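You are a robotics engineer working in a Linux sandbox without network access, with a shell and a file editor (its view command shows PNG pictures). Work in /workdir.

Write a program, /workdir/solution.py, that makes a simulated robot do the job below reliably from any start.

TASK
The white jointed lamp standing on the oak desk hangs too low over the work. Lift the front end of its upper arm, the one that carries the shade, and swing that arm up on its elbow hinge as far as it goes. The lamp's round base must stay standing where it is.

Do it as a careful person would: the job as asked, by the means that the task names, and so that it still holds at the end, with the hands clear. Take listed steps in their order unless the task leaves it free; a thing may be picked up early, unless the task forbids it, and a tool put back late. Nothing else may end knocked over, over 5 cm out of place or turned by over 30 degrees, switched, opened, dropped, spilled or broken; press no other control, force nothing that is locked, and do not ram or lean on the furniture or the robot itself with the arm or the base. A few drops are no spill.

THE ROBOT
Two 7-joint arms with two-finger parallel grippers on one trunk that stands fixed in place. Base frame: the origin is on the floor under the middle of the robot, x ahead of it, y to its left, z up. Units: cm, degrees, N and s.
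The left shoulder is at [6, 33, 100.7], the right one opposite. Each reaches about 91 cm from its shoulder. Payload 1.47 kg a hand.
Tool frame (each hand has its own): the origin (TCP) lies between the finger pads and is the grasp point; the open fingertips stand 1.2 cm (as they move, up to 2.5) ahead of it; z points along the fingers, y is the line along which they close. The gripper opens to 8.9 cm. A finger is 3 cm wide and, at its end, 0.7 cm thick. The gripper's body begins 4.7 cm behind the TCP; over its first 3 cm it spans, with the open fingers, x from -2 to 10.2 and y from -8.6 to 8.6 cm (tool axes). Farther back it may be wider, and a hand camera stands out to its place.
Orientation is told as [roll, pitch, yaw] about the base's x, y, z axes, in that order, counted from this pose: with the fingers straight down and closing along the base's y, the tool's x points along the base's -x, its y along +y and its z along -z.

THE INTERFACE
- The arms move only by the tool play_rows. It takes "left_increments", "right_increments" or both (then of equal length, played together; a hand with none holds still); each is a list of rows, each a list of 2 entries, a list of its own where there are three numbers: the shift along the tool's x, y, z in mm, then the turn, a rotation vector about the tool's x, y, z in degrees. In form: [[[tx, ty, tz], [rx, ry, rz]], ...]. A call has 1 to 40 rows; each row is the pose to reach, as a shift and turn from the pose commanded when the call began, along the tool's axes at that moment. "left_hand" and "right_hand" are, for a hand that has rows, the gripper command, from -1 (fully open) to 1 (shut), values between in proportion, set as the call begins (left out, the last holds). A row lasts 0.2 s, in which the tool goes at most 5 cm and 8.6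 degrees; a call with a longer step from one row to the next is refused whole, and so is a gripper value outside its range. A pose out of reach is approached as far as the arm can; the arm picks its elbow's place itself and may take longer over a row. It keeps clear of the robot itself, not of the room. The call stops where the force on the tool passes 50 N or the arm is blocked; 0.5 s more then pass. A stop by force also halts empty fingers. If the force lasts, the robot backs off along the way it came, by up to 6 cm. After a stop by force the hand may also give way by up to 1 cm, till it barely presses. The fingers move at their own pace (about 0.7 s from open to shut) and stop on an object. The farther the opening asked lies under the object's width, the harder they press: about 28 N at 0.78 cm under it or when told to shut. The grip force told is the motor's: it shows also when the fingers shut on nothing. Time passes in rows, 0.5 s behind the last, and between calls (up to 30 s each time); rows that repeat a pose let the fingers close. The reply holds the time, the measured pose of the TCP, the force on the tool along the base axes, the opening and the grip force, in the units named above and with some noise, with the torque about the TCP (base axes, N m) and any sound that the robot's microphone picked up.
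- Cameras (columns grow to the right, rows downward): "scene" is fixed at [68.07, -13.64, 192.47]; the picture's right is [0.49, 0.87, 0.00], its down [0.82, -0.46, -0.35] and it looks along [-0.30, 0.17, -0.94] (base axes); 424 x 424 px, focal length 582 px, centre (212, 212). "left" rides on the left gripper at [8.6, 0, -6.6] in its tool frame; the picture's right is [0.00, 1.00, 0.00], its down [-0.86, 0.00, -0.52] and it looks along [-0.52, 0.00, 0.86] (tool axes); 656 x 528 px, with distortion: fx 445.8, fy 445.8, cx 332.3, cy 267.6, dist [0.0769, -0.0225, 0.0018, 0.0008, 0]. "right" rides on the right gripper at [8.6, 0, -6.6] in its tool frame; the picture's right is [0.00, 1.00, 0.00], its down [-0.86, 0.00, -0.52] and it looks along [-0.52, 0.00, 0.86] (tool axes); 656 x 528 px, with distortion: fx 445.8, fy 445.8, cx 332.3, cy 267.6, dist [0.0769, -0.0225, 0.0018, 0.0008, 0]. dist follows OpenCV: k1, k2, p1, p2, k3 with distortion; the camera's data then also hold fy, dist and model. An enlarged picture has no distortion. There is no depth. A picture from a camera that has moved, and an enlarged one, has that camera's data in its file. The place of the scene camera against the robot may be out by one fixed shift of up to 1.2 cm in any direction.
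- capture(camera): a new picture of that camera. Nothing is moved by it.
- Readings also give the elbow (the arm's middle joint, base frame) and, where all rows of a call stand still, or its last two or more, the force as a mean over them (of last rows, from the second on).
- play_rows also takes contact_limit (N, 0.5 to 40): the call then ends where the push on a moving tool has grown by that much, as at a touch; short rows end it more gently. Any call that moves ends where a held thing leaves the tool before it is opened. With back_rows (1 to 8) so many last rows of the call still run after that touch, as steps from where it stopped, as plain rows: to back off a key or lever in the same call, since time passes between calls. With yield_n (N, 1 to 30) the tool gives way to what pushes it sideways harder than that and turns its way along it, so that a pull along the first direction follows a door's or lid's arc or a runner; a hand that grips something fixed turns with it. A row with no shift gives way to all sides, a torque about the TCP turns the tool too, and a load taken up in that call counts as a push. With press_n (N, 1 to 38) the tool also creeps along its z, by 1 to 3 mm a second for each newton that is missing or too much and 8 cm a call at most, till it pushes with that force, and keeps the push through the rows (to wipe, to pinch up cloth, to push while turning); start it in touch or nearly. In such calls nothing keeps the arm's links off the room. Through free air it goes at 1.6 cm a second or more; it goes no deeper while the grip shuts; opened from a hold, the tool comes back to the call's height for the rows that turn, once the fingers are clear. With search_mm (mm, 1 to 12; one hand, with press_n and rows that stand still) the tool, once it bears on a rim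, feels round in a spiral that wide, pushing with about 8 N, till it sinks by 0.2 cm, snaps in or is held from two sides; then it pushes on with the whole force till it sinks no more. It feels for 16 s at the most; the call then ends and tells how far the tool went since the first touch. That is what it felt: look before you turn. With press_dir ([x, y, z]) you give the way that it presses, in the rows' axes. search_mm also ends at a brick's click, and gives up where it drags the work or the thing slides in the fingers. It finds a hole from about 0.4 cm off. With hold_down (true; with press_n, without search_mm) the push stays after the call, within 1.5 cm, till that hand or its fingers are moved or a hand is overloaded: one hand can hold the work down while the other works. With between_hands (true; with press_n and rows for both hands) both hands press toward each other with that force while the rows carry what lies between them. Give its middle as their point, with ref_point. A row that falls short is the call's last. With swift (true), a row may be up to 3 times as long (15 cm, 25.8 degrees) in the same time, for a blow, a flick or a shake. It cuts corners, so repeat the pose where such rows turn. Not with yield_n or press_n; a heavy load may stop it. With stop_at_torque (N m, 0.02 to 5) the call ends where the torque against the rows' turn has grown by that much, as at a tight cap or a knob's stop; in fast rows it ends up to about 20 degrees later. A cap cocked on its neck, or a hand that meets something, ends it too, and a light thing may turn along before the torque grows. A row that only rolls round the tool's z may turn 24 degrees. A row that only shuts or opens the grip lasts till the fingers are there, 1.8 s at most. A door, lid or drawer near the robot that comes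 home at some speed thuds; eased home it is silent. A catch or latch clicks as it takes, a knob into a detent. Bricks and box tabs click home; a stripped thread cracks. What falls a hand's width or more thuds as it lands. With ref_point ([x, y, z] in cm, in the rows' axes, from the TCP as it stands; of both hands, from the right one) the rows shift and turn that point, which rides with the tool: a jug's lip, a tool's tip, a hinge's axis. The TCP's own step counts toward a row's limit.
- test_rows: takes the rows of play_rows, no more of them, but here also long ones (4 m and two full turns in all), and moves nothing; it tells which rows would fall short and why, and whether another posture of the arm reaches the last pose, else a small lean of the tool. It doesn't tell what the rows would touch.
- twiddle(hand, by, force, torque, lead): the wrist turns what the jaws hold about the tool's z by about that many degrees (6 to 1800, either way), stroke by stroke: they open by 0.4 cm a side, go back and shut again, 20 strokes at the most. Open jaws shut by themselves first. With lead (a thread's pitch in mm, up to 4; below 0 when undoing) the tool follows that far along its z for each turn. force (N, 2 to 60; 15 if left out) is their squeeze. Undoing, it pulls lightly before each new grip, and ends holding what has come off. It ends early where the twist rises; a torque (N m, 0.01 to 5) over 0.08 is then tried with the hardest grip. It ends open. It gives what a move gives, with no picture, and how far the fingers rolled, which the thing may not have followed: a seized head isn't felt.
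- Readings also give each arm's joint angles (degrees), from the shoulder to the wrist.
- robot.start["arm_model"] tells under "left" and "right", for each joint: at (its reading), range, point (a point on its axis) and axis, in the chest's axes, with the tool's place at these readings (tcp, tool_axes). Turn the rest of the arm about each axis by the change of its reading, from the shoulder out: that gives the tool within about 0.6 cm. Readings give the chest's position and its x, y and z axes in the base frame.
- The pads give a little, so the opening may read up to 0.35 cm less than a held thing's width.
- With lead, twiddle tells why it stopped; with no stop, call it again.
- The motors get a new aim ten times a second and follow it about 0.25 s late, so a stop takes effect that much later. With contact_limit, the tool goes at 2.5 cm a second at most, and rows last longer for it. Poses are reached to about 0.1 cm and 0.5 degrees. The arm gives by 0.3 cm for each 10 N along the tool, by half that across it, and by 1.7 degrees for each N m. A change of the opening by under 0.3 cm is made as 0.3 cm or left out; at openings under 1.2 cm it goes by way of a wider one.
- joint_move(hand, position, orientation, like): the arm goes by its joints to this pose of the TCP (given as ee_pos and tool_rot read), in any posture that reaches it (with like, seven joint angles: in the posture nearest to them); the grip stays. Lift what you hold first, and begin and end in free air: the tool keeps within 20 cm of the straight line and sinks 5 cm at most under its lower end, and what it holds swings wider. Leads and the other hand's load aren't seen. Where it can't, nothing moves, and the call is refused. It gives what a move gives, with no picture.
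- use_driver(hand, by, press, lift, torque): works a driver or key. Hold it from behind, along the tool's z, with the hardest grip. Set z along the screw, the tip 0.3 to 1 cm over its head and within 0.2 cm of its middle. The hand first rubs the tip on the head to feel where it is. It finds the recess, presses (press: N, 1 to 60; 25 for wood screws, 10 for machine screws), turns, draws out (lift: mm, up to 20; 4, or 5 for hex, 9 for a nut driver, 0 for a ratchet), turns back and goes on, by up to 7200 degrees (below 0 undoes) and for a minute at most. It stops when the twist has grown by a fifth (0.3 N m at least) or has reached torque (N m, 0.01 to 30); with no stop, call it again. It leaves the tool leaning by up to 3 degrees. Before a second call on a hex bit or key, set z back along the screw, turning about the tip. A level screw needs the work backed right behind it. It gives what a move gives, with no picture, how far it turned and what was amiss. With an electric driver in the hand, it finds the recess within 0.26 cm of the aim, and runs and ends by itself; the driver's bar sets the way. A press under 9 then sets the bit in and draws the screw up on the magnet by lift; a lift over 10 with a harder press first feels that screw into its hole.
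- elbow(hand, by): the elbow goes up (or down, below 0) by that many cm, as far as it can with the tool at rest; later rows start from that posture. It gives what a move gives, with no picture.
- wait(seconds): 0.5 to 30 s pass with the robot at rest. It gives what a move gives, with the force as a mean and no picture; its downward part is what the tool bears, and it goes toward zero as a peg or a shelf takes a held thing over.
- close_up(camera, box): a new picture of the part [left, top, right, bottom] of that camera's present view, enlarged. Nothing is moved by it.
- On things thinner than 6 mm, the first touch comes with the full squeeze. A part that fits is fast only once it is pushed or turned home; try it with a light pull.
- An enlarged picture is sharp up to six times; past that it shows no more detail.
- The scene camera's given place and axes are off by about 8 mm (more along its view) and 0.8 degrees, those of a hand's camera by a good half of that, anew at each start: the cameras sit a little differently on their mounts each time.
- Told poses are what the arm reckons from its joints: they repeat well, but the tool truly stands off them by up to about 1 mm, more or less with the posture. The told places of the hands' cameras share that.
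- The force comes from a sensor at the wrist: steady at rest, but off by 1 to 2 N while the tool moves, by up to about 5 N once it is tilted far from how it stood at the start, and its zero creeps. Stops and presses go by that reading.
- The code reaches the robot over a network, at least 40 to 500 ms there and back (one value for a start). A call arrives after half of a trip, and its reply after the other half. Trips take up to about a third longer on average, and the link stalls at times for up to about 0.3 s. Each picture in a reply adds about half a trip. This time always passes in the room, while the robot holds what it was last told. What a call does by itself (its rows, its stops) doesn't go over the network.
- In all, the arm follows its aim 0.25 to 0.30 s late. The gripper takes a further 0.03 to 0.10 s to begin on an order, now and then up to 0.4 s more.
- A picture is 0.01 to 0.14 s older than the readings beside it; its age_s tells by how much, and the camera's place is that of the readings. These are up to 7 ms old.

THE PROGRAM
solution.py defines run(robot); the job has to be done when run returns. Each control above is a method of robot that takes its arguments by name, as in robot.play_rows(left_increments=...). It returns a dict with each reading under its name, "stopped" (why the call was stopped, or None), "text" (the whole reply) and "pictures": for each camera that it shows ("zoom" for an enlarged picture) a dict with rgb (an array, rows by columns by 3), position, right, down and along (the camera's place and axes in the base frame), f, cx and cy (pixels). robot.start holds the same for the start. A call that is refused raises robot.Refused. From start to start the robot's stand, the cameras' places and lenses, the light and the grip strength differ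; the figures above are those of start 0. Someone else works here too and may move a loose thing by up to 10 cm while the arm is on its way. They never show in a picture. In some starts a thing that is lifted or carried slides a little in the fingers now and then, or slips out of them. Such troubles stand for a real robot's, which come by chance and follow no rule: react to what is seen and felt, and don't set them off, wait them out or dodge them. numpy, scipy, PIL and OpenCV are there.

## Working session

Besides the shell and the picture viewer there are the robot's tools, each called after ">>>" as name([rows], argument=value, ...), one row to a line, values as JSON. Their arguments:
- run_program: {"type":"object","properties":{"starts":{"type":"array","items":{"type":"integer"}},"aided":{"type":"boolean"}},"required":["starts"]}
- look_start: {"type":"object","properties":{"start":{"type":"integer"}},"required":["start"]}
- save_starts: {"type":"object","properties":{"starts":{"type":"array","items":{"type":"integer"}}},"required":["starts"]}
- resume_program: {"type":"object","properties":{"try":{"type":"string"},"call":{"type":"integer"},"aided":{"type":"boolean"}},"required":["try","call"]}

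Start 0 reads:
t: 0.0
left_ee_pos: [31.04, 7.89, 131.88]
left_tool_rot: [0.0, 0.0, 0.0]
left_wrist_force: [0.0, 0.0, 0.0]
left_ft_torque: [0.0, 0.0, 0.0]
left_width: 8.88
left_finger_force: 0.0
left_joint angles: [36.2, -0.9, 8.7, 54.6, 0.2, 126.2, -135.0]
left_elbow: [9.4, 29.62, 130.11]
right_ee_pos: [29.16, -13.22, 131.88]
right_tool_rot: [0.0, 0.0, 0.1]
right_wrist_force: [0.0, 0.0, 0.0]
right_ft_torque: [0.0, 0.0, 0.0]
right_width: 8.88
right_finger_force: 0.0
right_joint angles: [52.1, -11.6, -8.4, 66.2, -2.1, 125.2, -137.4]
right_elbow: [6.1, -34.1, 130.39]
chest position: [-0.02, 0.01, 100.69]
chest axes: [[1.0, 0.0, 0.0], [0.0, 1.0, 0.0], [0.0, 0.0, 1.0]]
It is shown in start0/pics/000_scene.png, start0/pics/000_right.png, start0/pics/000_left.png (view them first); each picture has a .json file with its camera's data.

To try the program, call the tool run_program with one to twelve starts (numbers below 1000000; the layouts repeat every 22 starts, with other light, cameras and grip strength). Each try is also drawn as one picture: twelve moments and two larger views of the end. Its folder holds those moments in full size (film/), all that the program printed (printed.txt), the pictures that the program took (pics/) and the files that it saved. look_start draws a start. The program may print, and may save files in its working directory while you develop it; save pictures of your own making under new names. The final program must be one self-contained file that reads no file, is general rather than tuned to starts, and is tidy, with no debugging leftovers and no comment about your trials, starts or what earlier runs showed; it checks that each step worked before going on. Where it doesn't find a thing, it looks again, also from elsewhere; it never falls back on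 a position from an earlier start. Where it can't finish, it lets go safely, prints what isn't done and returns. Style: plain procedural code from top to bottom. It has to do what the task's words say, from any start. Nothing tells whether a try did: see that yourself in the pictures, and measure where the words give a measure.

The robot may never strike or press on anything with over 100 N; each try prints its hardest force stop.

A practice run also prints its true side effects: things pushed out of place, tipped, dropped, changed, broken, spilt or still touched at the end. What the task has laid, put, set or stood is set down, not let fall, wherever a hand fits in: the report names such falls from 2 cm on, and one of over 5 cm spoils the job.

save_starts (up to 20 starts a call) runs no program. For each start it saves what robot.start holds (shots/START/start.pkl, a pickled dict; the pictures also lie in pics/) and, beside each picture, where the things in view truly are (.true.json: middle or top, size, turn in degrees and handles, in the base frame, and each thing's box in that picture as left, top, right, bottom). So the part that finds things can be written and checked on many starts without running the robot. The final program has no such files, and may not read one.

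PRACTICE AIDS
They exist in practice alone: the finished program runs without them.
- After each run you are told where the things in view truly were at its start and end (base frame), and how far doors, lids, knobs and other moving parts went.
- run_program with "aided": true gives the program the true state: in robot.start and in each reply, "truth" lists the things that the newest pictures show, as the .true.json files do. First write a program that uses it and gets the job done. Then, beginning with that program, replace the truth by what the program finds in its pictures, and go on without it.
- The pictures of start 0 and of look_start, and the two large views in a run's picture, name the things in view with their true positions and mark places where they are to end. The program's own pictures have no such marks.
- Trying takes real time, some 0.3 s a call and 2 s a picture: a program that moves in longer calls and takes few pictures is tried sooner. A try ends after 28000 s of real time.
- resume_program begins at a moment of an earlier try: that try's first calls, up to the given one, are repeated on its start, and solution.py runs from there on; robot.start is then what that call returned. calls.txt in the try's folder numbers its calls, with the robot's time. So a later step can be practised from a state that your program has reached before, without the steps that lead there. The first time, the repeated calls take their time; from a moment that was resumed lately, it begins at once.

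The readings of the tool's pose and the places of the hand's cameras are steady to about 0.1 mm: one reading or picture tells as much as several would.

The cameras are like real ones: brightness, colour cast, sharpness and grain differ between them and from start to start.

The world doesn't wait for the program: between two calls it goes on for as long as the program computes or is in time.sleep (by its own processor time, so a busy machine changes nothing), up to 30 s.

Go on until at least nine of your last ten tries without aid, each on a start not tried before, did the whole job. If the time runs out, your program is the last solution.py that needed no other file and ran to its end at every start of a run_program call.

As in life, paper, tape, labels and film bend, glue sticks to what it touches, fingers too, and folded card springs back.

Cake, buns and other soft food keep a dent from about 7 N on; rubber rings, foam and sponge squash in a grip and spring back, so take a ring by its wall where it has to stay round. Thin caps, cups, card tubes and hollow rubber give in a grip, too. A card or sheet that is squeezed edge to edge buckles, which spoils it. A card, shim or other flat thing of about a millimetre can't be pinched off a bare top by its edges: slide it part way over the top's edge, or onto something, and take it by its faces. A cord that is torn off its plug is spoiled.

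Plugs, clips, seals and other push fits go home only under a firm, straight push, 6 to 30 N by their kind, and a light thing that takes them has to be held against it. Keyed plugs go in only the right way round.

```bash
cd /workdir; ls -laR . | head -50; cat start0/pics/*.json
```

```text
.:
total 16
drwxr-xr-x  4 agent agent 4096 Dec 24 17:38 .
drwxr-xr-x 22 root  root  4096 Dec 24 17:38 ..
drwxr-xr-x  2 agent agent 4096 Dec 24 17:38 pics
drwxr-xr-x  3 agent agent 4096 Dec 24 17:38 start0

./pics:
total 8
drwxr-xr-x 2 agent agent 4096 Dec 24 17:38 .
drwxr-xr-x 4 agent agent 4096 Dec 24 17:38 ..

./start0:
total 12
drwxr-xr-x 3 agent agent 4096 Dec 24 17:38 .
drwxr-xr-x 4 agent agent 4096 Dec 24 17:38 ..
drwxr-xr-x 2 agent agent 4096 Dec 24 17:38 pics

./start0/pics:
total 1264
drwxr-xr-x 2 agent agent   4096 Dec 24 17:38 .
drwxr-xr-x 3 agent agent   4096 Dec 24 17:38 ..
-rw-r--r-- 1 agent agent    270 Jan  1  1970 000_left.json
-rw-r--r-- 1 agent agent 476825 Jan  1  1970 000_left.png
-rw-r--r-- 1 agent agent    270 Jan  1  1970 000_right.json
-rw-r--r-- 1 agent agent 513250 Jan  1  1970 000_right.png
-rw-r--r-- 1 agent agent    195 Jan  1  1970 000_scene.json
-rw-r--r-- 1 agent agent 277266 Jan  1  1970 000_scene.png
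{"position": [22.39, 7.86, 138.54], "right": [0.0003, 1.0, 0.0008], "down": [0.8555, -0.0007, 0.5178], "along": [0.5178, 0.0004, -0.8555], "f": 445.8, "cx": 332.3, "cy": 267.6, "fy": 445.8, "dist": [0.0769, -0.0225, 0.0018, 0.0008, 0], "model": "radial", "age_s": 0.039}{"position": [20.51, -13.23, 138.47], "right": [-0.0002, 1.0, 0.0004], "down": [0.8553, -0.0, 0.5181], "along": [0.5181, 0.0006, -0.8553], "f": 445.8, "cx": 332.3, "cy": 267.6, "fy": 445.8, "dist": [0.0769, -0.0225, 0.0018, 0.0008, 0], "model": "radial", "age_s": 0.049}{"position": [68.07, -13.64, 192.47], "right": [0.4878, 0.873, 0.0], "down": [0.8183, -0.4573, -0.3481], "along": [-0.3039, 0.1698, -0.9374], "f": 582.5, "cx": 212.0, "cy": 212.0, "age_s": 0.043}
```

View /workdir/start0/pics/000_scene.png

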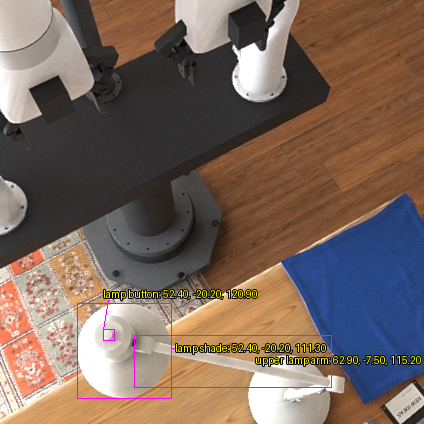

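View /workdir/start0/pics/000_right.png

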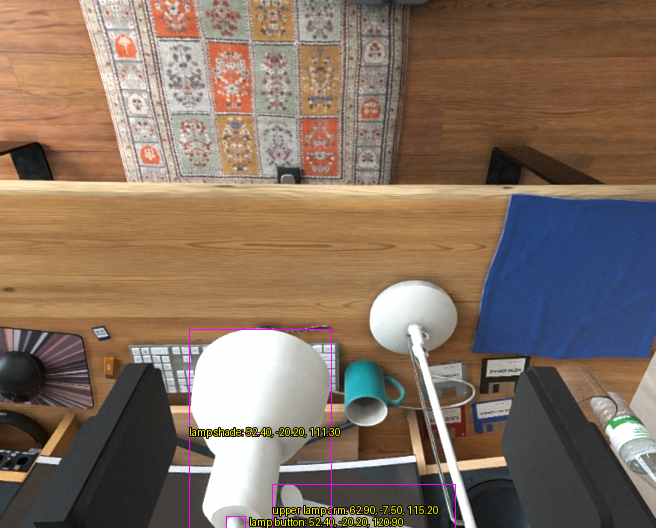

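View /workdir/start0/pics/000_left.png

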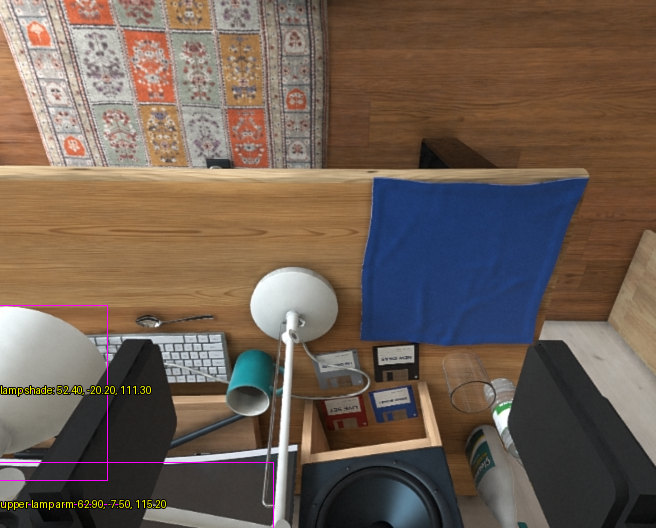

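>>> save_starts(starts=[0,1,2,3,4,5,6,7,8,9,10,11,12,13,14,15,16,17,18,19])

```text
shots/0: start.pkl, pics/000_scene.true.json, pics/000_right.true.json, pics/000_left.true.json
shots/1: start.pkl, pics/000_scene.true.json, pics/000_right.true.json, pics/000_left.true.json
shots/2: start.pkl, pics/000_scene.true.json, pics/000_right.true.json, pics/000_left.true.json
shots/3: start.pkl, pics/000_scene.true.json, pics/000_right.true.json, pics/000_left.true.json
shots/4: start.pkl, pics/000_scene.true.json, pics/000_right.true.json, pics/000_left.true.json
shots/5: start.pkl, pics/000_scene.true.json, pics/000_right.true.json, pics/000_left.true.json
shots/6: start.pkl, pics/000_scene.true.json, pics/000_right.true.json, pics/000_left.true.json
shots/7: start.pkl, pics/000_scene.true.json, pics/000_right.true.json, pics/000_left.true.json
shots/8: start.pkl, pics/000_scene.true.json, pics/000_right.true.json, pics/000_left.true.json
shots/9: start.pkl, pics/000_scene.true.json, pics/000_right.true.json, pics/000_left.true.json
shots/10: start.pkl, pics/000_scene.true.json, pics/000_right.true.json, pics/000_left.true.json
shots/11: start.pkl, pics/000_scene.true.json, pics/000_right.true.json, pics/000_left.true.json
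shots/12: start.pkl, pics/000_scene.true.json, pics/000_right.true.json, pics/000_left.true.json
shots/13: start.pkl, pics/000_scene.true.json, pics/000_right.true.json, pics/000_left.true.json
shots/14: start.pkl, pics/000_scene.true.json, pics/000_right.true.json, pics/000_left.true.json
shots/15: start.pkl, pics/000_scene.true.json, pics/000_right.true.json, pics/000_left.true.json
shots/16: start.pkl, pics/000_scene.true.json, pics/000_right.true.json, pics/000_left.true.json
shots/17: start.pkl, pics/000_scene.true.json, pics/000_right.true.json, pics/000_left.true.json
shots/18: start.pkl, pics/000_scene.true.json, pics/000_right.true.json, pics/000_left.true.json
shots/19: start.pkl, pics/000_scene.true.json, pics/000_right.true.json, pics/000_left.true.json
```

>>> look_start(start=1)

```text
t: 0.0
left_ee_pos: [28.69, 14.3, 131.85]
left_tool_rot: [0.1, 0.0, 0.0]
left_wrist_force: [0.0, 0.0, 0.0]
left_ft_torque: [0.0, 0.0, 0.0]
left_width: 8.88
left_finger_force: 0.1
left_joint angles: [44.4, -13.3, -3.4, 68.0, -1.0, 125.4, -139.4]
left_elbow: [5.0, 34.4, 130.4]
right_ee_pos: [30.01, -11.15, 131.89]
right_tool_rot: [0.0, 0.0, 0.0]
right_wrist_force: [0.0, 0.0, 0.0]
right_ft_torque: [0.0, 0.0, 0.0]
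right_width: 8.88
right_finger_force: 0.1
right_joint angles: [37.5, -7.4, 3.9, 62.0, 0.6, 125.3, -138.3]
right_elbow: [6.9, -31.91, 130.39]
chest position: [-0.0, 0.0, 100.7]
chest axes: [[1.0, -0.0002, 0.0], [0.0002, 1.0, 0.0], [0.0, 0.0, 1.0]]
pictures: runs/002_start1/pics/000_scene.png, runs/002_start1/pics/000_right.png, runs/002_start1/pics/000_left.png
```

```bash
cd /workdir; ls shots/0 shots/0/pics; cat shots/0/pics/*.true.json; python -c "
import pickle
d=pickle.load(open('shots/0/start.pkl','rb'))
for k,v in d.items():
    if k=='pictures':
        for c,p in v.items(): print(c,{a:(b if a!='rgb' else b.shape) for a,b in p.items()})
    else: print(k,v)
"; nproc; free -g; python -V; pip list 2>/dev/null
```

```text
shots/0:
pics
start.pkl

shots/0/pics:
000_left.json
000_left.png
000_left.true.json
000_right.json
000_right.png
000_right.true.json
000_scene.json
000_scene.png
000_scene.true.json
{"time_s": 0.0, "things": [{"name": "upper lamp arm", "centre": [62.9, -7.5, 115.2], "handles": [[62.9, -7.5, 115.2]], "moves": "turns", "axis": [-0.77, 0.64, 0.0], "pivot": [70.9, 2.1, 112.7], "now": -0.0, "shut_open": [0.0, 40.0], "box": [-13, 462, 273, 546]}, {"name": "lamp button", "centre": [52.4, -20.2, 120.9], "handles": [[52.4, -20.2, 121.3]], "moves": "slides", "axis": [0.0, 0.0, -1.0], "now": -0.0, "shut_open": [0.0, 0.3]}, {"name": "lamp shade", "centre": [52.4, -20.2, 111.3], "handles": [[52.4, -20.2, 117.6]], "moves": "turns", "axis": [-0.77, 0.64, 0.0], "pivot": [54.9, -17.1, 117.7], "now": -0.0, "shut_open": [0.0, 45.0], "box": [-11, 305, 107, 480]}]}{"time_s": 0.0, "things": [{"name": "upper lamp arm", "centre": [62.9, -7.5, 115.2], "handles": [[62.9, -7.5, 115.2]], "moves": "turns", "axis": [-0.77, 0.64, 0.0], "pivot": [70.9, 2.1, 112.7], "now": -0.0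, "shut_open": [0.0, 40.0], "box": [272, 484, 455, 540]}, {"name": "lamp button", "centre": [52.4, -20.2, 120.9], "handles": [[52.4, -20.2, 121.3]], "moves": "slides", "axis": [0.0, 0.0, -1.0], "now": -0.0, "shut_open": [0.0, 0.3], "box": [226, 516, 245, 538]}, {"name": "lamp shade", "centre": [52.4, -20.2, 111.3], "handles": [[52.4, -20.2, 117.6]], "moves": "turns", "axis": [-0.77, 0.64, 0.0], "pivot": [54.9, -17.1, 117.7], "now": -0.0, "shut_open": [0.0, 45.0], "box": [189, 329, 331, 536]}]}{"time_s": 0.0, "things": [{"name": "upper lamp arm", "centre": [62.9, -7.5, 115.2], "handles": [[62.9, -7.5, 115.2]], "moves": "turns", "axis": [-0.77, 0.64, 0.0], "pivot": [70.9, 2.1, 112.7], "now": -0.0, "shut_open": [0.0, 40.0], "box": [134, 335, 331, 387]}, {"name": "lamp button", "centre": [52.4, -20.2, 120.9], "handles": [[52.4, -20.2, 121.3]], "moves": "slides", "axis": [0.0, 0.0, -1.0], "now": -0.0, "shut_open": [0.0, 0.3], "box": [103, 329, 114, 340]}, {"name": "lamp shade", "centre": [52.4, -20.2, 111.3], "handles": [[52.4, -20.2, 117.6]], "moves": "turns", "axis": [-0.77, 0.64, 0.0], "pivot": [54.9, -17.1, 117.7], "now": -0.0, "shut_open": [0.0, 45.0], "box": [77, 303, 171, 398]}]}stopped None
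text t: 0.0
left_ee_pos: [31.04, 7.89, 131.88]
left_tool_rot: [0.0, 0.0, 0.0]
left_wrist_force: [0.0, 0.0, 0.0]
left_ft_torque: [0.0, 0.0, 0.0]
left_width: 8.88
left_finger_force: 0.0
left_joint angles: [36.2, -0.9, 8.7, 54.6, 0.2, 126.2, -135.0]
left_elbow: [9.4, 29.62, 130.11]
right_ee_pos: [29.16, -13.22, 131.88]
right_tool_rot: [0.0, 0.0, 0.1]
right_wrist_force: [0.0, 0.0, 0.0]
right_ft_torque: [0.0, 0.0, 0.0]
right_width: 8.88
right_finger_force: 0.0
right_joint angles: [52.1, -11.6, -8.4, 66.2, -2.1, 125.2, -137.4]
right_elbow: [6.1, -34.1, 130.39]
chest position: [-0.02, 0.01, 100.69]
chest axes: [[1.0, 0.0, 0.0], [0.0, 1.0, 0.0], [0.0, 0.0, 1.0]]
t 0.0
left_ee_pos [31.04, 7.89, 131.88]
left_tool_rot [0.0, 0.0, 0.0]
left_wrist_force [0.0, 0.0, 0.0]
left_ft_torque [0.0, 0.0, 0.0]
left_width 8.88
left_finger_force 0.0
left_joint angles [36.2, -0.9, 8.7, 54.6, 0.2, 126.2, -135.0]
left_elbow [9.4, 29.62, 130.11]
right_ee_pos [29.16, -13.22, 131.88]
right_tool_rot [0.0, 0.0, 0.1]
right_wrist_force [0.0, 0.0, 0.0]
right_ft_torque [0.0, 0.0, 0.0]
right_width 8.88
right_finger_force 0.0
right_joint angles [52.1, -11.6, -8.4, 66.2, -2.1, 125.2, -137.4]
right_elbow [6.1, -34.1, 130.39]
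chest position [-0.02, 0.01, 100.69]
chest axes [[1.0, 0.0, 0.0], [0.0, 1.0, 0.0], [0.0, 0.0, 1.0]]
scene {'position': array([ 68.07, -13.64, 192.47]), 'right': array([0.4878, 0.873 , 0.    ]), 'down': array([ 0.8183, -0.4573, -0.3481]), 'along': array([-0.3039,  0.1698, -0.9374]), 'f': 582.5, 'cx': 212.0, 'cy': 212.0, 'age_s': 0.043, 'rgb': (424, 424, 3)}
right {'position': array([ 20.51, -13.23, 138.47]), 'right': array([-2.e-04,  1.e+00,  4.e-04]), 'down': array([ 0.8553, -0.    ,  0.5181]), 'along': array([ 5.181e-01,  6.000e-04, -8.553e-01]), 'f': 445.8, 'cx': 332.3, 'cy': 267.6, 'fy': 445.8, 'dist': array([ 0.0769, -0.0225,  0.0018,  0.0008,  0.    ]), 'model': 'radial', 'age_s': 0.049, 'rgb': (528, 656, 3)}
left {'position': array([ 22.39,   7.86, 138.54]), 'right': array([3.e-04, 1.e+00, 8.e-04]), 'down': array([ 8.555e-01, -7.000e-04,  5.178e-01]), 'along': array([ 5.178e-01,  4.000e-04, -8.555e-01]), 'f': 445.8, 'cx': 332.3, 'cy': 267.6, 'fy': 445.8, 'dist': array([ 0.0769, -0.0225,  0.0018,  0.0008,  0.    ]), 'model': 'radial', 'age_s': 0.039, 'rgb': (528, 656, 3)}
arm_model {'left': {'at': [36.16, -0.86, 8.7, 54.64, 0.15, 126.22, -135.04], 'range': [[-175.0, 175.0], [-116.0, 118.0], [-175.0, 175.0], [-3.0, 181.0], [-175.0, 175.0], [-95.0, 178.0], [-175.0, 175.0]], 'point': [[6.0, 33.0, 0.0], [6.0, 33.0, 0.0], [5.64, 33.26, 29.3], [9.37, 29.56, 29.37], [25.67, 13.25, 55.86], [25.67, 13.25, 55.86], [31.05, 7.89, 46.16]], 'axis': [[0.0, 0.0, -1.0], [0.59, 0.8074, 0.0], [0.0122, -0.0089, -0.9999], [0.7053, 0.7089, 0.0023], [-0.5711, 0.57, -0.5907], [0.7064, 0.7078, 0.0001], [0.0001, -0.0002, 1.0]], 'slides': [False, False, False, False, False, False, False], 'tcp': [31.05, 7.89, 31.18], 'tool_axes': [[-1.0, -0.0003, 0.0001], [-0.0003, 1.0, 0.0002], [-0.0001, 0.0002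, -1.0]]}, 'right': {'at': [52.06, -11.58, -8.37, 66.16, -2.07, 125.25, -137.39], 'range': [[-175.0, 175.0], [-116.0, 118.0], [-175.0, 175.0], [-3.0, 181.0], [-175.0, 175.0], [-95.0, 178.0], [-175.0, 175.0]], 'point': [[6.0, -33.0, 0.0], [6.0, -33.0, 0.0], [2.39, -37.64, 28.7], [6.12, -34.09, 29.75], [23.57, -18.38, 55.85], [23.57, -18.38, 55.85], [29.17, -13.22, 46.15]], 'axis': [[0.0, 0.0, 1.0], [-0.7887, 0.6148, 0.0], [-0.1234, -0.1582, 0.9797], [-0.6926, 0.7207, 0.0292], [0.6002, 0.5534, 0.5775], [-0.6777, 0.7353, -0.0002], [0.0005, 0.0001, -1.0]], 'slides': [False, False, False, False, False, False, False], 'tcp': [29.17, -13.22, 31.17], 'tool_axes': [[-1.0, -0.001, -0.0005], [-0.001, 1.0, 0.0001], [0.0005, 0.0001, -1.0]]}}
2
               total        used        free      shared  buff/cache   available
Mem:               3           0           3           0           0           3
Swap:              0           0           0
Python 3.13.15
```

>>> save_starts(starts=[20,21,22,23,24,25,26,27,28,29,30,31,32,33,34,35,36,37,38,39])

```text
shots/20: start.pkl, pics/000_scene.true.json, pics/000_right.true.json, pics/000_left.true.json
shots/21: start.pkl, pics/000_scene.true.json, pics/000_right.true.json, pics/000_left.true.json
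shots/22: start.pkl, pics/000_scene.true.json, pics/000_right.true.json, pics/000_left.true.json
shots/23: start.pkl, pics/000_scene.true.json, pics/000_right.true.json, pics/000_left.true.json
shots/24: start.pkl, pics/000_scene.true.json, pics/000_right.true.json, pics/000_left.true.json
shots/25: start.pkl, pics/000_scene.true.json, pics/000_right.true.json, pics/000_left.true.json
shots/26: start.pkl, pics/000_scene.true.json, pics/000_right.true.json, pics/000_left.true.json
shots/27: start.pkl, pics/000_scene.true.json, pics/000_right.true.json, pics/000_left.true.json
shots/28: start.pkl, pics/000_scene.true.json, pics/000_right.true.json, pics/000_left.true.json
shots/29: start.pkl, pics/000_scene.true.json, pics/000_right.true.json, pics/000_left.true.json
shots/30: start.pkl, pics/000_scene.true.json, pics/000_right.true.json, pics/000_left.true.json
shots/31: start.pkl, pics/000_scene.true.json, pics/000_right.true.json, pics/000_left.true.json
shots/32: start.pkl, pics/000_scene.true.json, pics/000_right.true.json, pics/000_left.true.json
shots/33: start.pkl, pics/000_scene.true.json, pics/000_right.true.json, pics/000_left.true.json
shots/34: start.pkl, pics/000_scene.true.json, pics/000_right.true.json, pics/000_left.true.json
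shots/35: start.pkl, pics/000_scene.true.json, pics/000_right.true.json, pics/000_left.true.json
shots/36: start.pkl, pics/000_scene.true.json, pics/000_right.true.json, pics/000_left.true.json
shots/37: start.pkl, pics/000_scene.true.json, pics/000_right.true.json, pics/000_left.true.json
shots/38: start.pkl, pics/000_scene.true.json, pics/000_right.true.json, pics/000_left.true.json
shots/39: start.pkl, pics/000_scene.true.json, pics/000_right.true.json, pics/000_left.true.json
```

```bash
cd /workdir; mkdir -p dev; cat > dev/list.py <<'E'
import json,pickle,numpy as np,glob
from PIL import Image, ImageDraw
for s in range(40):
    th={}
    for c in ['scene','left','right']:
        for t in json.load(open(f'shots/{s}/pics/000_{c}.true.json'))['things']:
            th.setdefault(t['name'],t)
    d=pickle.load(open(f'shots/{s}/start.pkl','rb'))
    a=th.get('upper lamp arm'); sh=th.get('lamp shade')
    if a is None: print(s,list(th)); continue
    p=np.array(a['pivot']); c=np.array(a['centre'])
    v=c-p
    print(s,'piv',p,'c',c,'az %.0f'%np.degrees(np.arctan2(v[1],v[0])),'el %.1f'%np.degrees(np.arctan2(v[2],np.hypot(v[0],v[1]))),'L %.1f'%np.linalg.norm(v),a['now'],a['shut_open'],'sh',sh and sh['centre'],sh and sh['now'],'L',d['left_ee_pos'],'R',d['right_ee_pos'], d['pictures']['scene']['position'], list(th) if len(th)!=3 else '')
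for k in range(2):
  W=Image.new('RGB',(424*4,424*3))
  for i in range(12):
    s=k*12+i
    im=Image.open(f'shots/{s}/pics/000_scene.png').convert('RGB'); ImageDraw.Draw(im).text((5,5),str(s),fill=(255,255,0))
    W.paste(im,(424*(i%4),424*(i//4)))
  W.save(f'dev/scenes{k}.png')
E
python dev/list.py
```

```text
0 piv [ 70.9   2.1 112.7] c [ 62.9  -7.5 115.2] az -130 el 11.3 L 12.7 -0.0 [0.0, 40.0] sh [52.4, -20.2, 111.3] -0.0 L [31.04, 7.89, 131.88] R [29.16, -13.22, 131.88] [ 68.07 -13.64 192.47] 
1 piv [ 75.9   7.1 112.7] c [ 67.9  -2.5 115.2] az -130 el 11.3 L 12.7 -0.0 [0.0, 40.0] sh [57.4, -15.2, 111.3] -0.0 L [28.69, 14.3, 131.85] R [30.01, -11.15, 131.89] [ 62.72  14.41 196.37] 
2 piv [ 70.9   7.1 112.7] c [ 62.9  -2.5 115.2] az -130 el 11.3 L 12.7 -0.0 [0.0, 40.0] sh [52.4, -15.2, 111.3] -0.0 L [30.39, 10.12, 131.87] R [28.19, -15.23, 131.84] [ 59.    -0.78 195.99] 
3 piv [ 70.9   2.1 112.7] c [ 62.9  -7.5 115.2] az -130 el 11.3 L 12.7 -0.0 [0.0, 40.0] sh [52.4, -20.2, 111.3] -0.0 L [30.03, 11.27, 131.91] R [26.72, -17.73, 131.93] [ 55.1   12.71 195.19] 
4 piv [ 75.9   7.1 112.7] c [ 67.9  -2.5 115.2] az -130 el 11.3 L 12.7 -0.0 [0.0, 40.0] sh [57.4, -15.2, 111.3] -0.0 L [29.15, 13.28, 131.9] R [30.0, -11.49, 131.88] [ 55.82  -2.98 198.31] 
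5 piv [ 70.9   7.1 112.7] c [ 62.9  -2.5 115.2] az -130 el 11.3 L 12.7 -0.0 [0.0, 40.0] sh [52.4, -15.2, 111.3] -0.0 L [29.57, 12.23, 131.88] R [29.47, -12.49, 134.35] [ 46.36 -13.88 195.18] 
6 piv [ 70.9   2.1 112.7] c [ 62.9  -7.5 115.2] az -130 el 11.3 L 12.7 -0.0 [0.0, 40.0] sh [52.4, -20.2, 111.3] -0.0 L [31.12, 7.68, 131.86] R [29.46, -12.71, 131.9] [ 57.17  13.13 194.16] 
7 piv [ 75.9   7.1 112.7] c [ 67.9  -2.5 115.2] az -130 el 11.3 L 12.7 -0.0 [0.0, 40.0] sh [57.4, -15.2, 111.3] -0.0 L [28.81, 14.02, 131.89] R [30.3, -10.45, 131.85] [ 57.22  -3.59 198.24] 
8 piv [ 70.9   7.1 112.7] c [ 62.9  -2.5 115.2] az -130 el 11.3 L 12.7 -0.0 [0.0, 40.0] sh [52.4, -15.2, 111.3] -0.0 L [29.42, 12.48, 131.87] R [30.15, -10.62, 131.91] [ 57.48  -2.92 195.72] 
9 piv [ 70.9   2.1 112.7] c [ 62.9  -7.5 115.2] az -130 el 11.3 L 12.7 -0.0 [0.0, 40.0] sh [52.4, -20.2, 111.3] -0.0 L [30.55, 9.59, 131.88] R [26.84, -17.4, 131.88] [ 60.96  -4.36 195.92] 
10 piv [ 75.9   7.1 112.7] c [ 67.9  -2.5 115.2] az -130 el 11.3 L 12.7 -0.0 [0.0, 40.0] sh [57.4, -15.2, 111.3] -0.0 L [30.57, 9.58, 133.93] R [30.4, -10.2, 131.85] [ 58.91  20.82 194.21] 
11 piv [ 70.9   7.1 112.7] c [ 62.9  -2.5 115.2] az -130 el 11.3 L 12.7 -0.0 [0.0, 40.0] sh [52.4, -15.2, 111.3] -0.0 L [29.07, 13.54, 131.89] R [28.93, -13.76, 131.91] [ 73.03   5.25 191.18] 
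12 piv [ 70.9   2.1 112.7] c [ 62.9  -7.5 115.2] az -130 el 11.3 L 12.7 -0.0 [0.0, 40.0] sh [52.4, -20.2, 111.3] -0.0 L [30.44, 10.02, 131.82] R [28.26, -15.07, 131.84] [ 62.82  -4.59 195.19] 
13 piv [ 75.9   7.1 112.7] c [ 67.9  -2.5 115.2] az -130 el 11.3 L 12.7 -0.0 [0.0, 40.0] sh [57.4, -15.2, 111.3] -0.0 L [28.65, 14.41, 131.89] R [29.09, -13.38, 131.9] [ 54.24  24.38 194.41] 
14 piv [ 70.9   7.1 112.7] c [ 62.9  -2.5 115.2] az -130 el 11.3 L 12.7 -0.0 [0.0, 40.0] sh [52.4, -15.2, 111.3] -0.0 L [29.84, 11.86, 131.84] R [29.05, -13.63, 131.93] [ 71.12   3.07 192.06] 
15 piv [ 70.9   7.1 112.7] c [ 62.9  -2.5 115.2] az -130 el 11.3 L 12.7 -0.0 [0.0, 40.0] sh [52.4, -15.2, 111.3] -0.0 L [29.37, 12.7, 131.88] R [28.61, -14.44, 131.85] [ 54.92 -21.48 193.13] 
16 piv [ 70.9   7.1 112.7] c [ 62.9  -2.5 115.2] az -130 el 11.3 L 12.7 -0.0 [0.0, 40.0] sh [52.4, -15.2, 111.3] -0.0 L [28.76, 14.1, 131.9] R [29.41, -12.68, 131.87] [ 69.82  10.84 191.93] 
17 piv [ 70.9   7.1 112.7] c [ 62.9  -2.5 115.2] az -130 el 11.3 L 12.7 -0.0 [0.0, 40.0] sh [52.4, -15.2, 111.3] -0.0 L [30.45, 9.97, 131.88] R [29.52, -12.49, 131.87] [ 67.63  -8.02 192.98] 
18 piv [ 70.9   7.1 112.7] c [ 62.9  -2.5 115.2] az -130 el 11.3 L 12.7 -0.0 [0.0, 40.0] sh [52.4, -15.2, 111.3] -0.0 L [28.91, 13.86, 131.86] R [30.0, -11.22, 131.9] [ 63.81   4.56 194.61] 
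19 piv [ 70.9   7.1 112.7] c [ 62.9  -2.5 115.2] az -130 el 11.3 L 12.7 -0.0 [0.0, 40.0] sh [52.4, -15.2, 111.3] -0.0 L [29.05, 13.49, 131.89] R [29.35, -12.84, 131.88] [ 58.46  -1.95 195.73] 
20 piv [ 70.9   7.1 112.7] c [ 62.9  -2.5 115.2] az -130 el 11.3 L 12.7 -0.0 [0.0, 40.0] sh [52.4, -15.2, 111.3] -0.0 L [30.8, 8.77, 131.84] R [29.37, -12.8, 131.88] [ 71.38   8.   191.24] 
21 piv [ 70.9   7.1 112.7] c [ 62.9  -2.5 115.2] az -130 el 11.3 L 12.7 -0.0 [0.0, 40.0] sh [52.4, -15.2, 111.3] -0.0 L [30.75, 8.92, 131.84] R [29.07, -13.31, 131.9] [ 47.6    4.86 196.43] 
22 piv [ 70.9   2.1 112.7] c [ 62.9  -7.5 115.2] az -130 el 11.3 L 12.7 -0.0 [0.0, 40.0] sh [52.4, -20.2, 111.3] -0.0 L [29.85, 11.67, 131.87] R [26.85, -17.46, 133.96] [6.7190e+01 4.0000e-02 1.9418e+02] 
23 piv [ 75.9   7.1 112.7] c [ 67.9  -2.5 115.2] az -130 el 11.3 L 12.7 -0.0 [0.0, 40.0] sh [57.4, -15.2, 111.3] -0.0 L [30.67, 9.41, 131.85] R [29.39, -12.66, 131.89] [ 71.37   3.8  194.77] 
24 piv [ 70.9   7.1 112.7] c [ 62.9  -2.5 115.2] az -130 el 11.3 L 12.7 -0.0 [0.0, 40.0] sh [52.4, -15.2, 111.3] -0.0 L [30.59, 9.61, 131.84] R [28.88, -13.88, 131.88] [ 55.7  -27.16 191.36] 
25 piv [ 70.9   2.1 112.7] c [ 62.9  -7.5 115.2] az -130 el 11.3 L 12.7 -0.0 [0.0, 40.0] sh [52.4, -20.2, 111.3] -0.0 L [31.13, 7.47, 131.93] R [29.29, -12.97, 131.86] [ 40.34 -11.29 195.97] 
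26 piv [ 75.9   7.1 112.7] c [ 67.9  -2.5 115.2] az -130 el 11.3 L 12.7 -0.0 [0.0, 40.0] sh [57.4, -15.2, 111.3] -0.0 L [29.17, 13.29, 131.91] R [30.01, -11.35, 131.83] [ 55.15 -11.23 197.39] 
27 piv [ 70.9   7.1 112.7] c [ 62.9  -2.5 115.2] az -130 el 11.3 L 12.7 -0.0 [0.0, 40.0] sh [52.4, -15.2, 111.3] -0.0 L [30.71, 9.02, 131.86] R [27.97, -15.65, 131.9] [ 53.99 -21.3  194.44] 
28 piv [ 70.9   2.1 112.7] c [ 62.9  -7.5 115.2] az -130 el 11.3 L 12.7 -0.0 [0.0, 40.0] sh [52.4, -20.2, 111.3] -0.0 L [30.98, 8.21, 131.89] R [26.49, -17.96, 131.89] [ 61.54  -9.95 195.66] 
29 piv [ 75.9   7.1 112.7] c [ 67.9  -2.5 115.2] az -130 el 11.3 L 12.7 -0.0 [0.0, 40.0] sh [57.4, -15.2, 111.3] -0.0 L [29.92, 11.47, 131.92] R [28.51, -14.58, 131.87] [ 73.25  -2.89 194.54] 
30 piv [ 70.9   7.1 112.7] c [ 62.9  -2.5 115.2] az -130 el 11.3 L 12.7 -0.0 [0.0, 40.0] sh [52.4, -15.2, 111.3] -0.0 L [29.34, 12.84, 131.9] R [29.24, -13.18, 131.89] [ 62.78   0.3  194.8 ] 
31 piv [ 70.9   2.1 112.7] c [ 62.9  -7.5 115.2] az -130 el 11.3 L 12.7 -0.0 [0.0, 40.0] sh [52.4, -20.2, 111.3] -0.0 L [30.73, 9.07, 131.88] R [27.55, -16.35, 131.88] [ 54.01   6.24 196.22] 
32 piv [ 75.9   7.1 112.7] c [ 67.9  -2.5 115.2] az -130 el 11.3 L 12.7 -0.0 [0.0, 40.0] sh [57.4, -15.2, 111.3] -0.0 L [30.64, 9.2, 131.92] R [29.1, -13.47, 131.87] [ 43.29  -3.59 198.51] 
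33 piv [ 70.9   7.1 112.7] c [ 62.9  -2.5 115.2] az -130 el 11.3 L 12.7 -0.0 [0.0, 40.0] sh [52.4, -15.2, 111.3] -0.0 L [28.64, 14.34, 131.88] R [28.39, -14.7, 131.86] [ 69.84   3.99 192.65] 
34 piv [ 70.9   2.1 112.7] c [ 62.9  -7.5 115.2] az -130 el 11.3 L 12.7 -0.0 [0.0, 40.0] sh [52.4, -20.2, 111.3] -0.0 L [30.38, 10.17, 131.92] R [29.19, -13.22, 131.89] [ 43.82  -6.9  196.78] 
35 piv [ 75.9   7.1 112.7] c [ 67.9  -2.5 115.2] az -130 el 11.3 L 12.7 -0.0 [0.0, 40.0] sh [57.4, -15.2, 111.3] -0.0 L [28.62, 14.37, 131.9] R [30.26, -10.51, 131.88] [ 63.5  -16.27 194.96] 
36 piv [ 70.9   7.1 112.7] c [ 62.9  -2.5 115.2] az -130 el 11.3 L 12.7 -0.0 [0.0, 40.0] sh [52.4, -15.2, 111.3] -0.0 L [30.52, 9.8, 131.9] R [28.87, -13.94, 131.9] [ 57.26   3.26 195.85] 
37 piv [ 70.9   7.1 112.7] c [ 62.9  -2.5 115.2] az -130 el 11.3 L 12.7 -0.0 [0.0, 40.0] sh [52.4, -15.2, 111.3] -0.0 L [29.12, 13.43, 131.86] R [28.14, -15.27, 131.88] [ 72.71   9.29 228.12] 
38 piv [ 70.9   7.1 112.7] c [ 62.9  -2.5 115.2] az -130 el 11.3 L 12.7 -0.0 [0.0, 40.0] sh [52.4, -15.2, 111.3] -0.0 L [30.56, 9.61, 131.92] R [29.1, -13.46, 131.86] [ 57.99  19.55 192.25] 
39 piv [ 70.9   7.1 112.7] c [ 62.9  -2.5 115.2] az -130 el 11.3 L 12.7 -0.0 [0.0, 40.0] sh [52.4, -15.2, 111.3] -0.0 L [28.69, 14.21, 131.9] R [29.21, -13.14, 131.85] [ 64.94   6.51 194.09] 
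```

View /workdir/dev/scenes0.png

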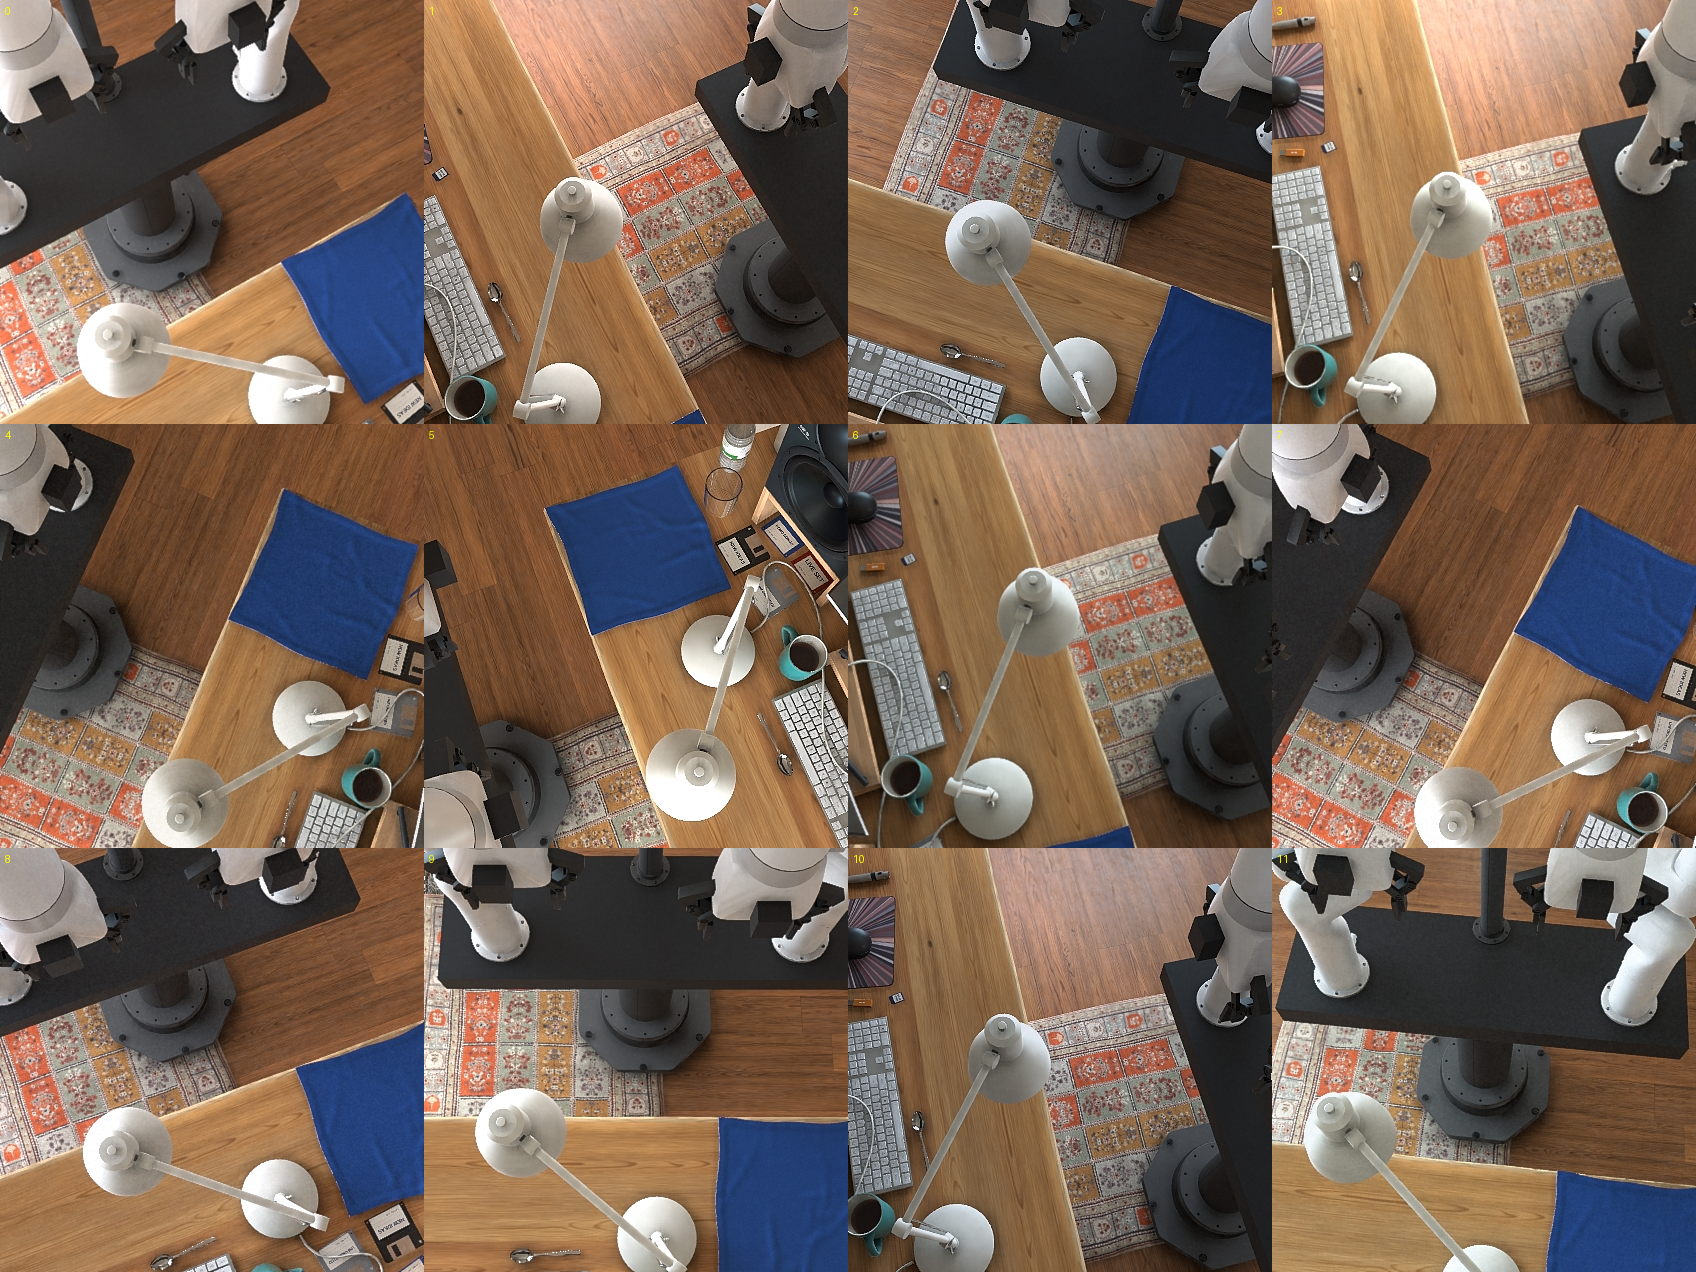

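View /workdir/dev/scenes1.png

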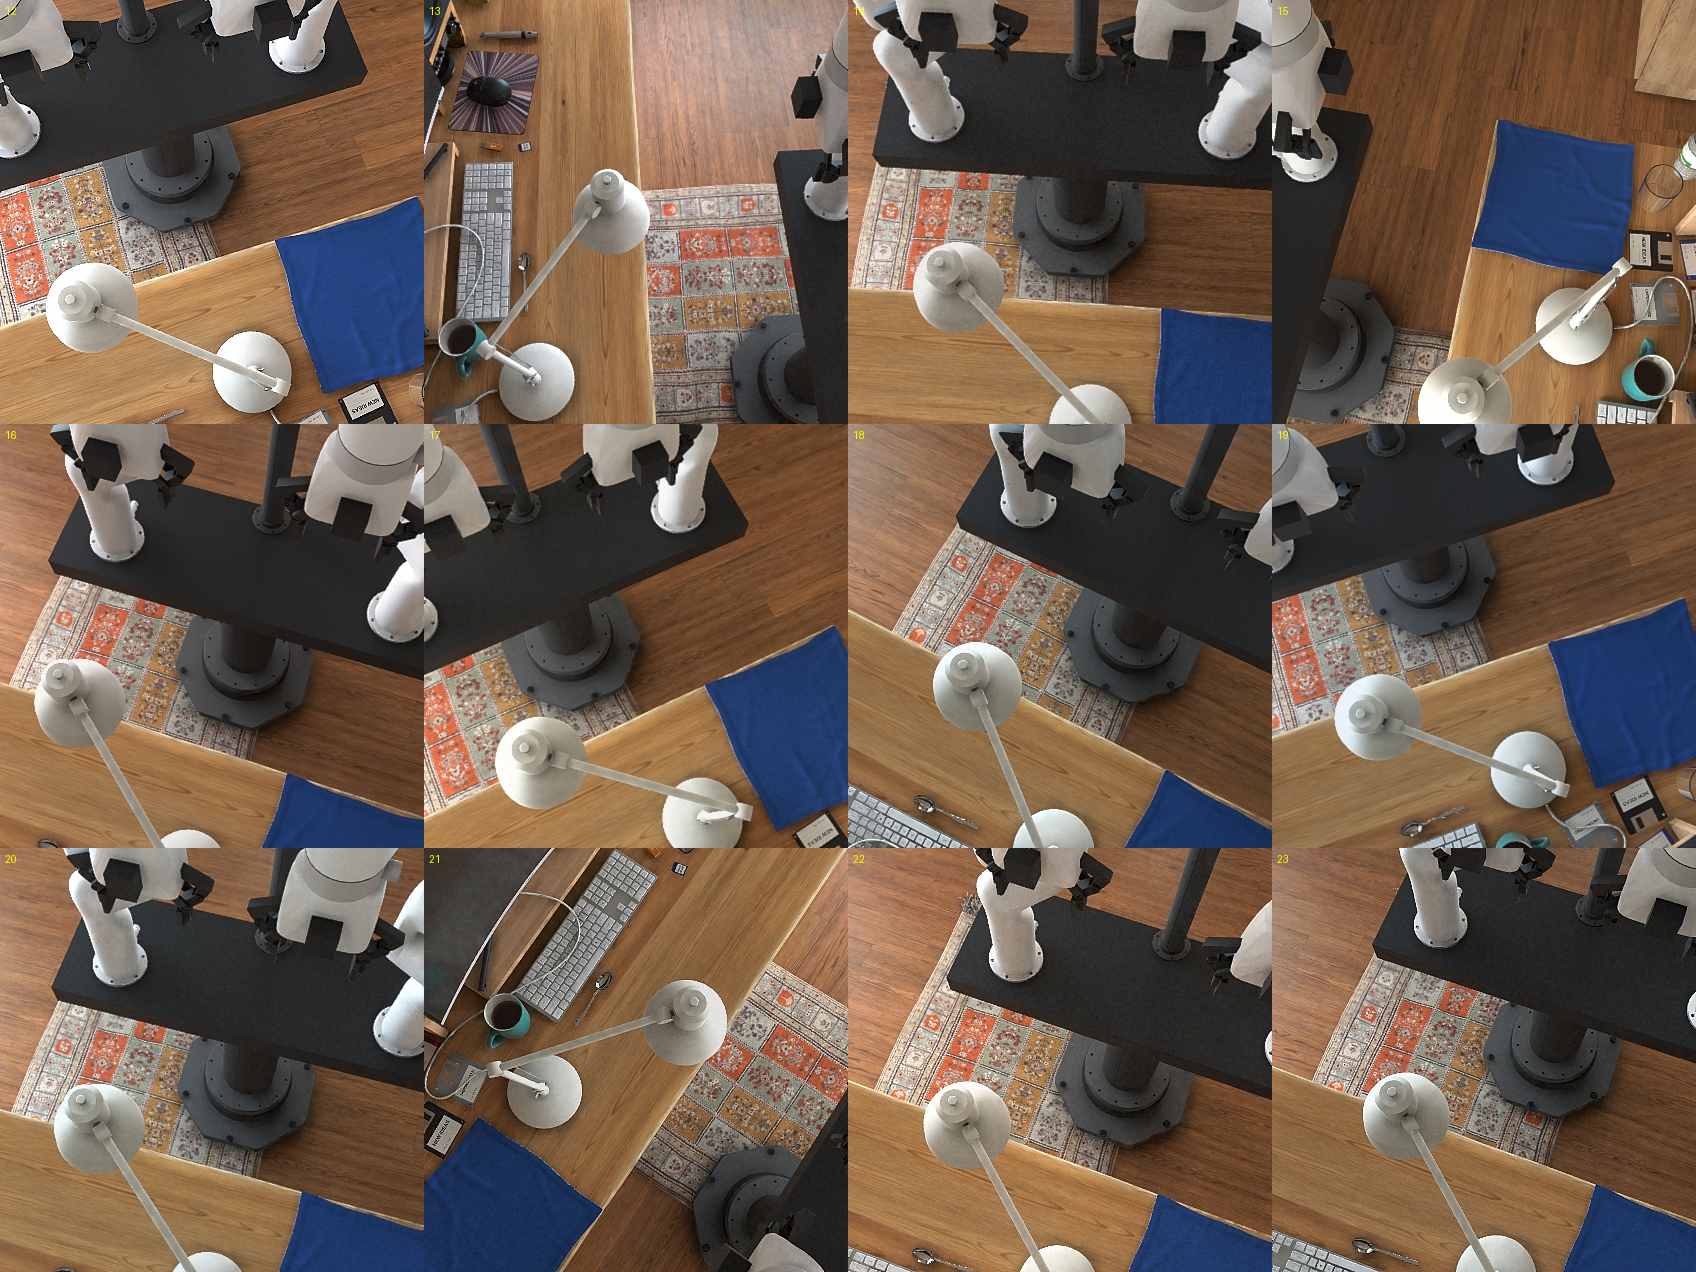

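```bash
cd /workdir; cat > dev/lib.py <<'E'
import numpy as np, pickle, json
from scipy.spatial.transform import Rotation as Rot
R0=np.diag([-1.,1.,-1.])
def unit(v):
    v=np.asarray(v,float); return v/np.linalg.norm(v)
def pose(r,h):
    return np.array(r[h+'_ee_pos'],float), Rot.from_euler('xyz',r[h+'_tool_rot'],degrees=True).as_matrix()@R0
def rpy(R):
    return Rot.from_matrix(R@R0).as_euler('xyz',degrees=True).tolist()
def rows_to(p0,Ra,p1,Rb,step=3.0,turn=6.0):
    d=Ra.T@(p1-p0); w=Rot.from_matrix(Ra.T@Rb).as_rotvec(degrees=True)
    n=max(1,int(np.ceil(max(np.linalg.norm(d)/step,np.linalg.norm(w)/turn))))
    return [[(d*10*k/n).tolist(),(w*k/n).tolist()] for k in range(1,n+1)]
def frame(z,x):
    z=unit(z); x=np.asarray(x,float); x=unit(x-z*(x@z)); return np.c_[x,np.cross(z,x),z]
def move(robot,r,h,p,R,**kw):
    p0,Ra=pose(r,h)
    rows=rows_to(p0,Ra,np.asarray(p,float),R)
    return robot.play_rows(**{h+'_increments':rows},**kw)
E
cat dev/lib.py > solution.py; cat >> solution.py <<'E'
def run(robot):
    r=robot.start
    T={t['name']:t for t in r['truth']} if isinstance(r['truth'],list) else None
    print(r['truth'])
    a=T['upper lamp arm']; P=np.array(a['pivot']); S=np.array(T['lamp shade']['pivot']); ax=unit(a['axis'])
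    out=[]
    def cap(c):
        q=robot.capture(camera=c); out.append(q['pictures'][c]); print(q['text'][:200]); return q
    # right hand a bit back and to the right
    p,R=pose(r,'right')
    r=move(robot,r,'right',[28,-35,135],R); print(r['text'], list(r['pictures']))
    M=(P+S)/2
    # left hand looks at the lamp from the side
    for el,dist,dz in [(50,38,-5),(25,40,-10),(5,38,-8)]:
        look=unit(-ax*np.cos(np.radians(el))+np.array([0,0,-np.sin(np.radians(el))]))
        Rc=frame(look,[0,0,1])
        c=M+[0,0,dz]-look*dist
        Rt=Rc@Rot.from_euler('y',31.2,degrees=True).as_matrix()
        pt=c-Rt@np.array([8.6,0,-6.6])
        p0,Ra=pose(r,'left')
        rows=rows_to(p0,Ra,pt,Rt)
        print(el,pt,rpy(Rt),robot.test_rows(left_increments=rows)['text'])
        Rc=frame(look,[0,0,-1])
        Rt=Rc@Rot.from_euler('y',31.2,degrees=True).as_matrix()
        pt=c-Rt@np.array([8.6,0,-6.6])
        rows=rows_to(p0,Ra,pt,Rt)
        print(el,pt,rpy(Rt),robot.test_rows(left_increments=rows)['text'])
    cap('scene')
    print(robot.close_up(camera='scene',box=[60,280,200,420])['text'])
E
```

```text
(no output)
```

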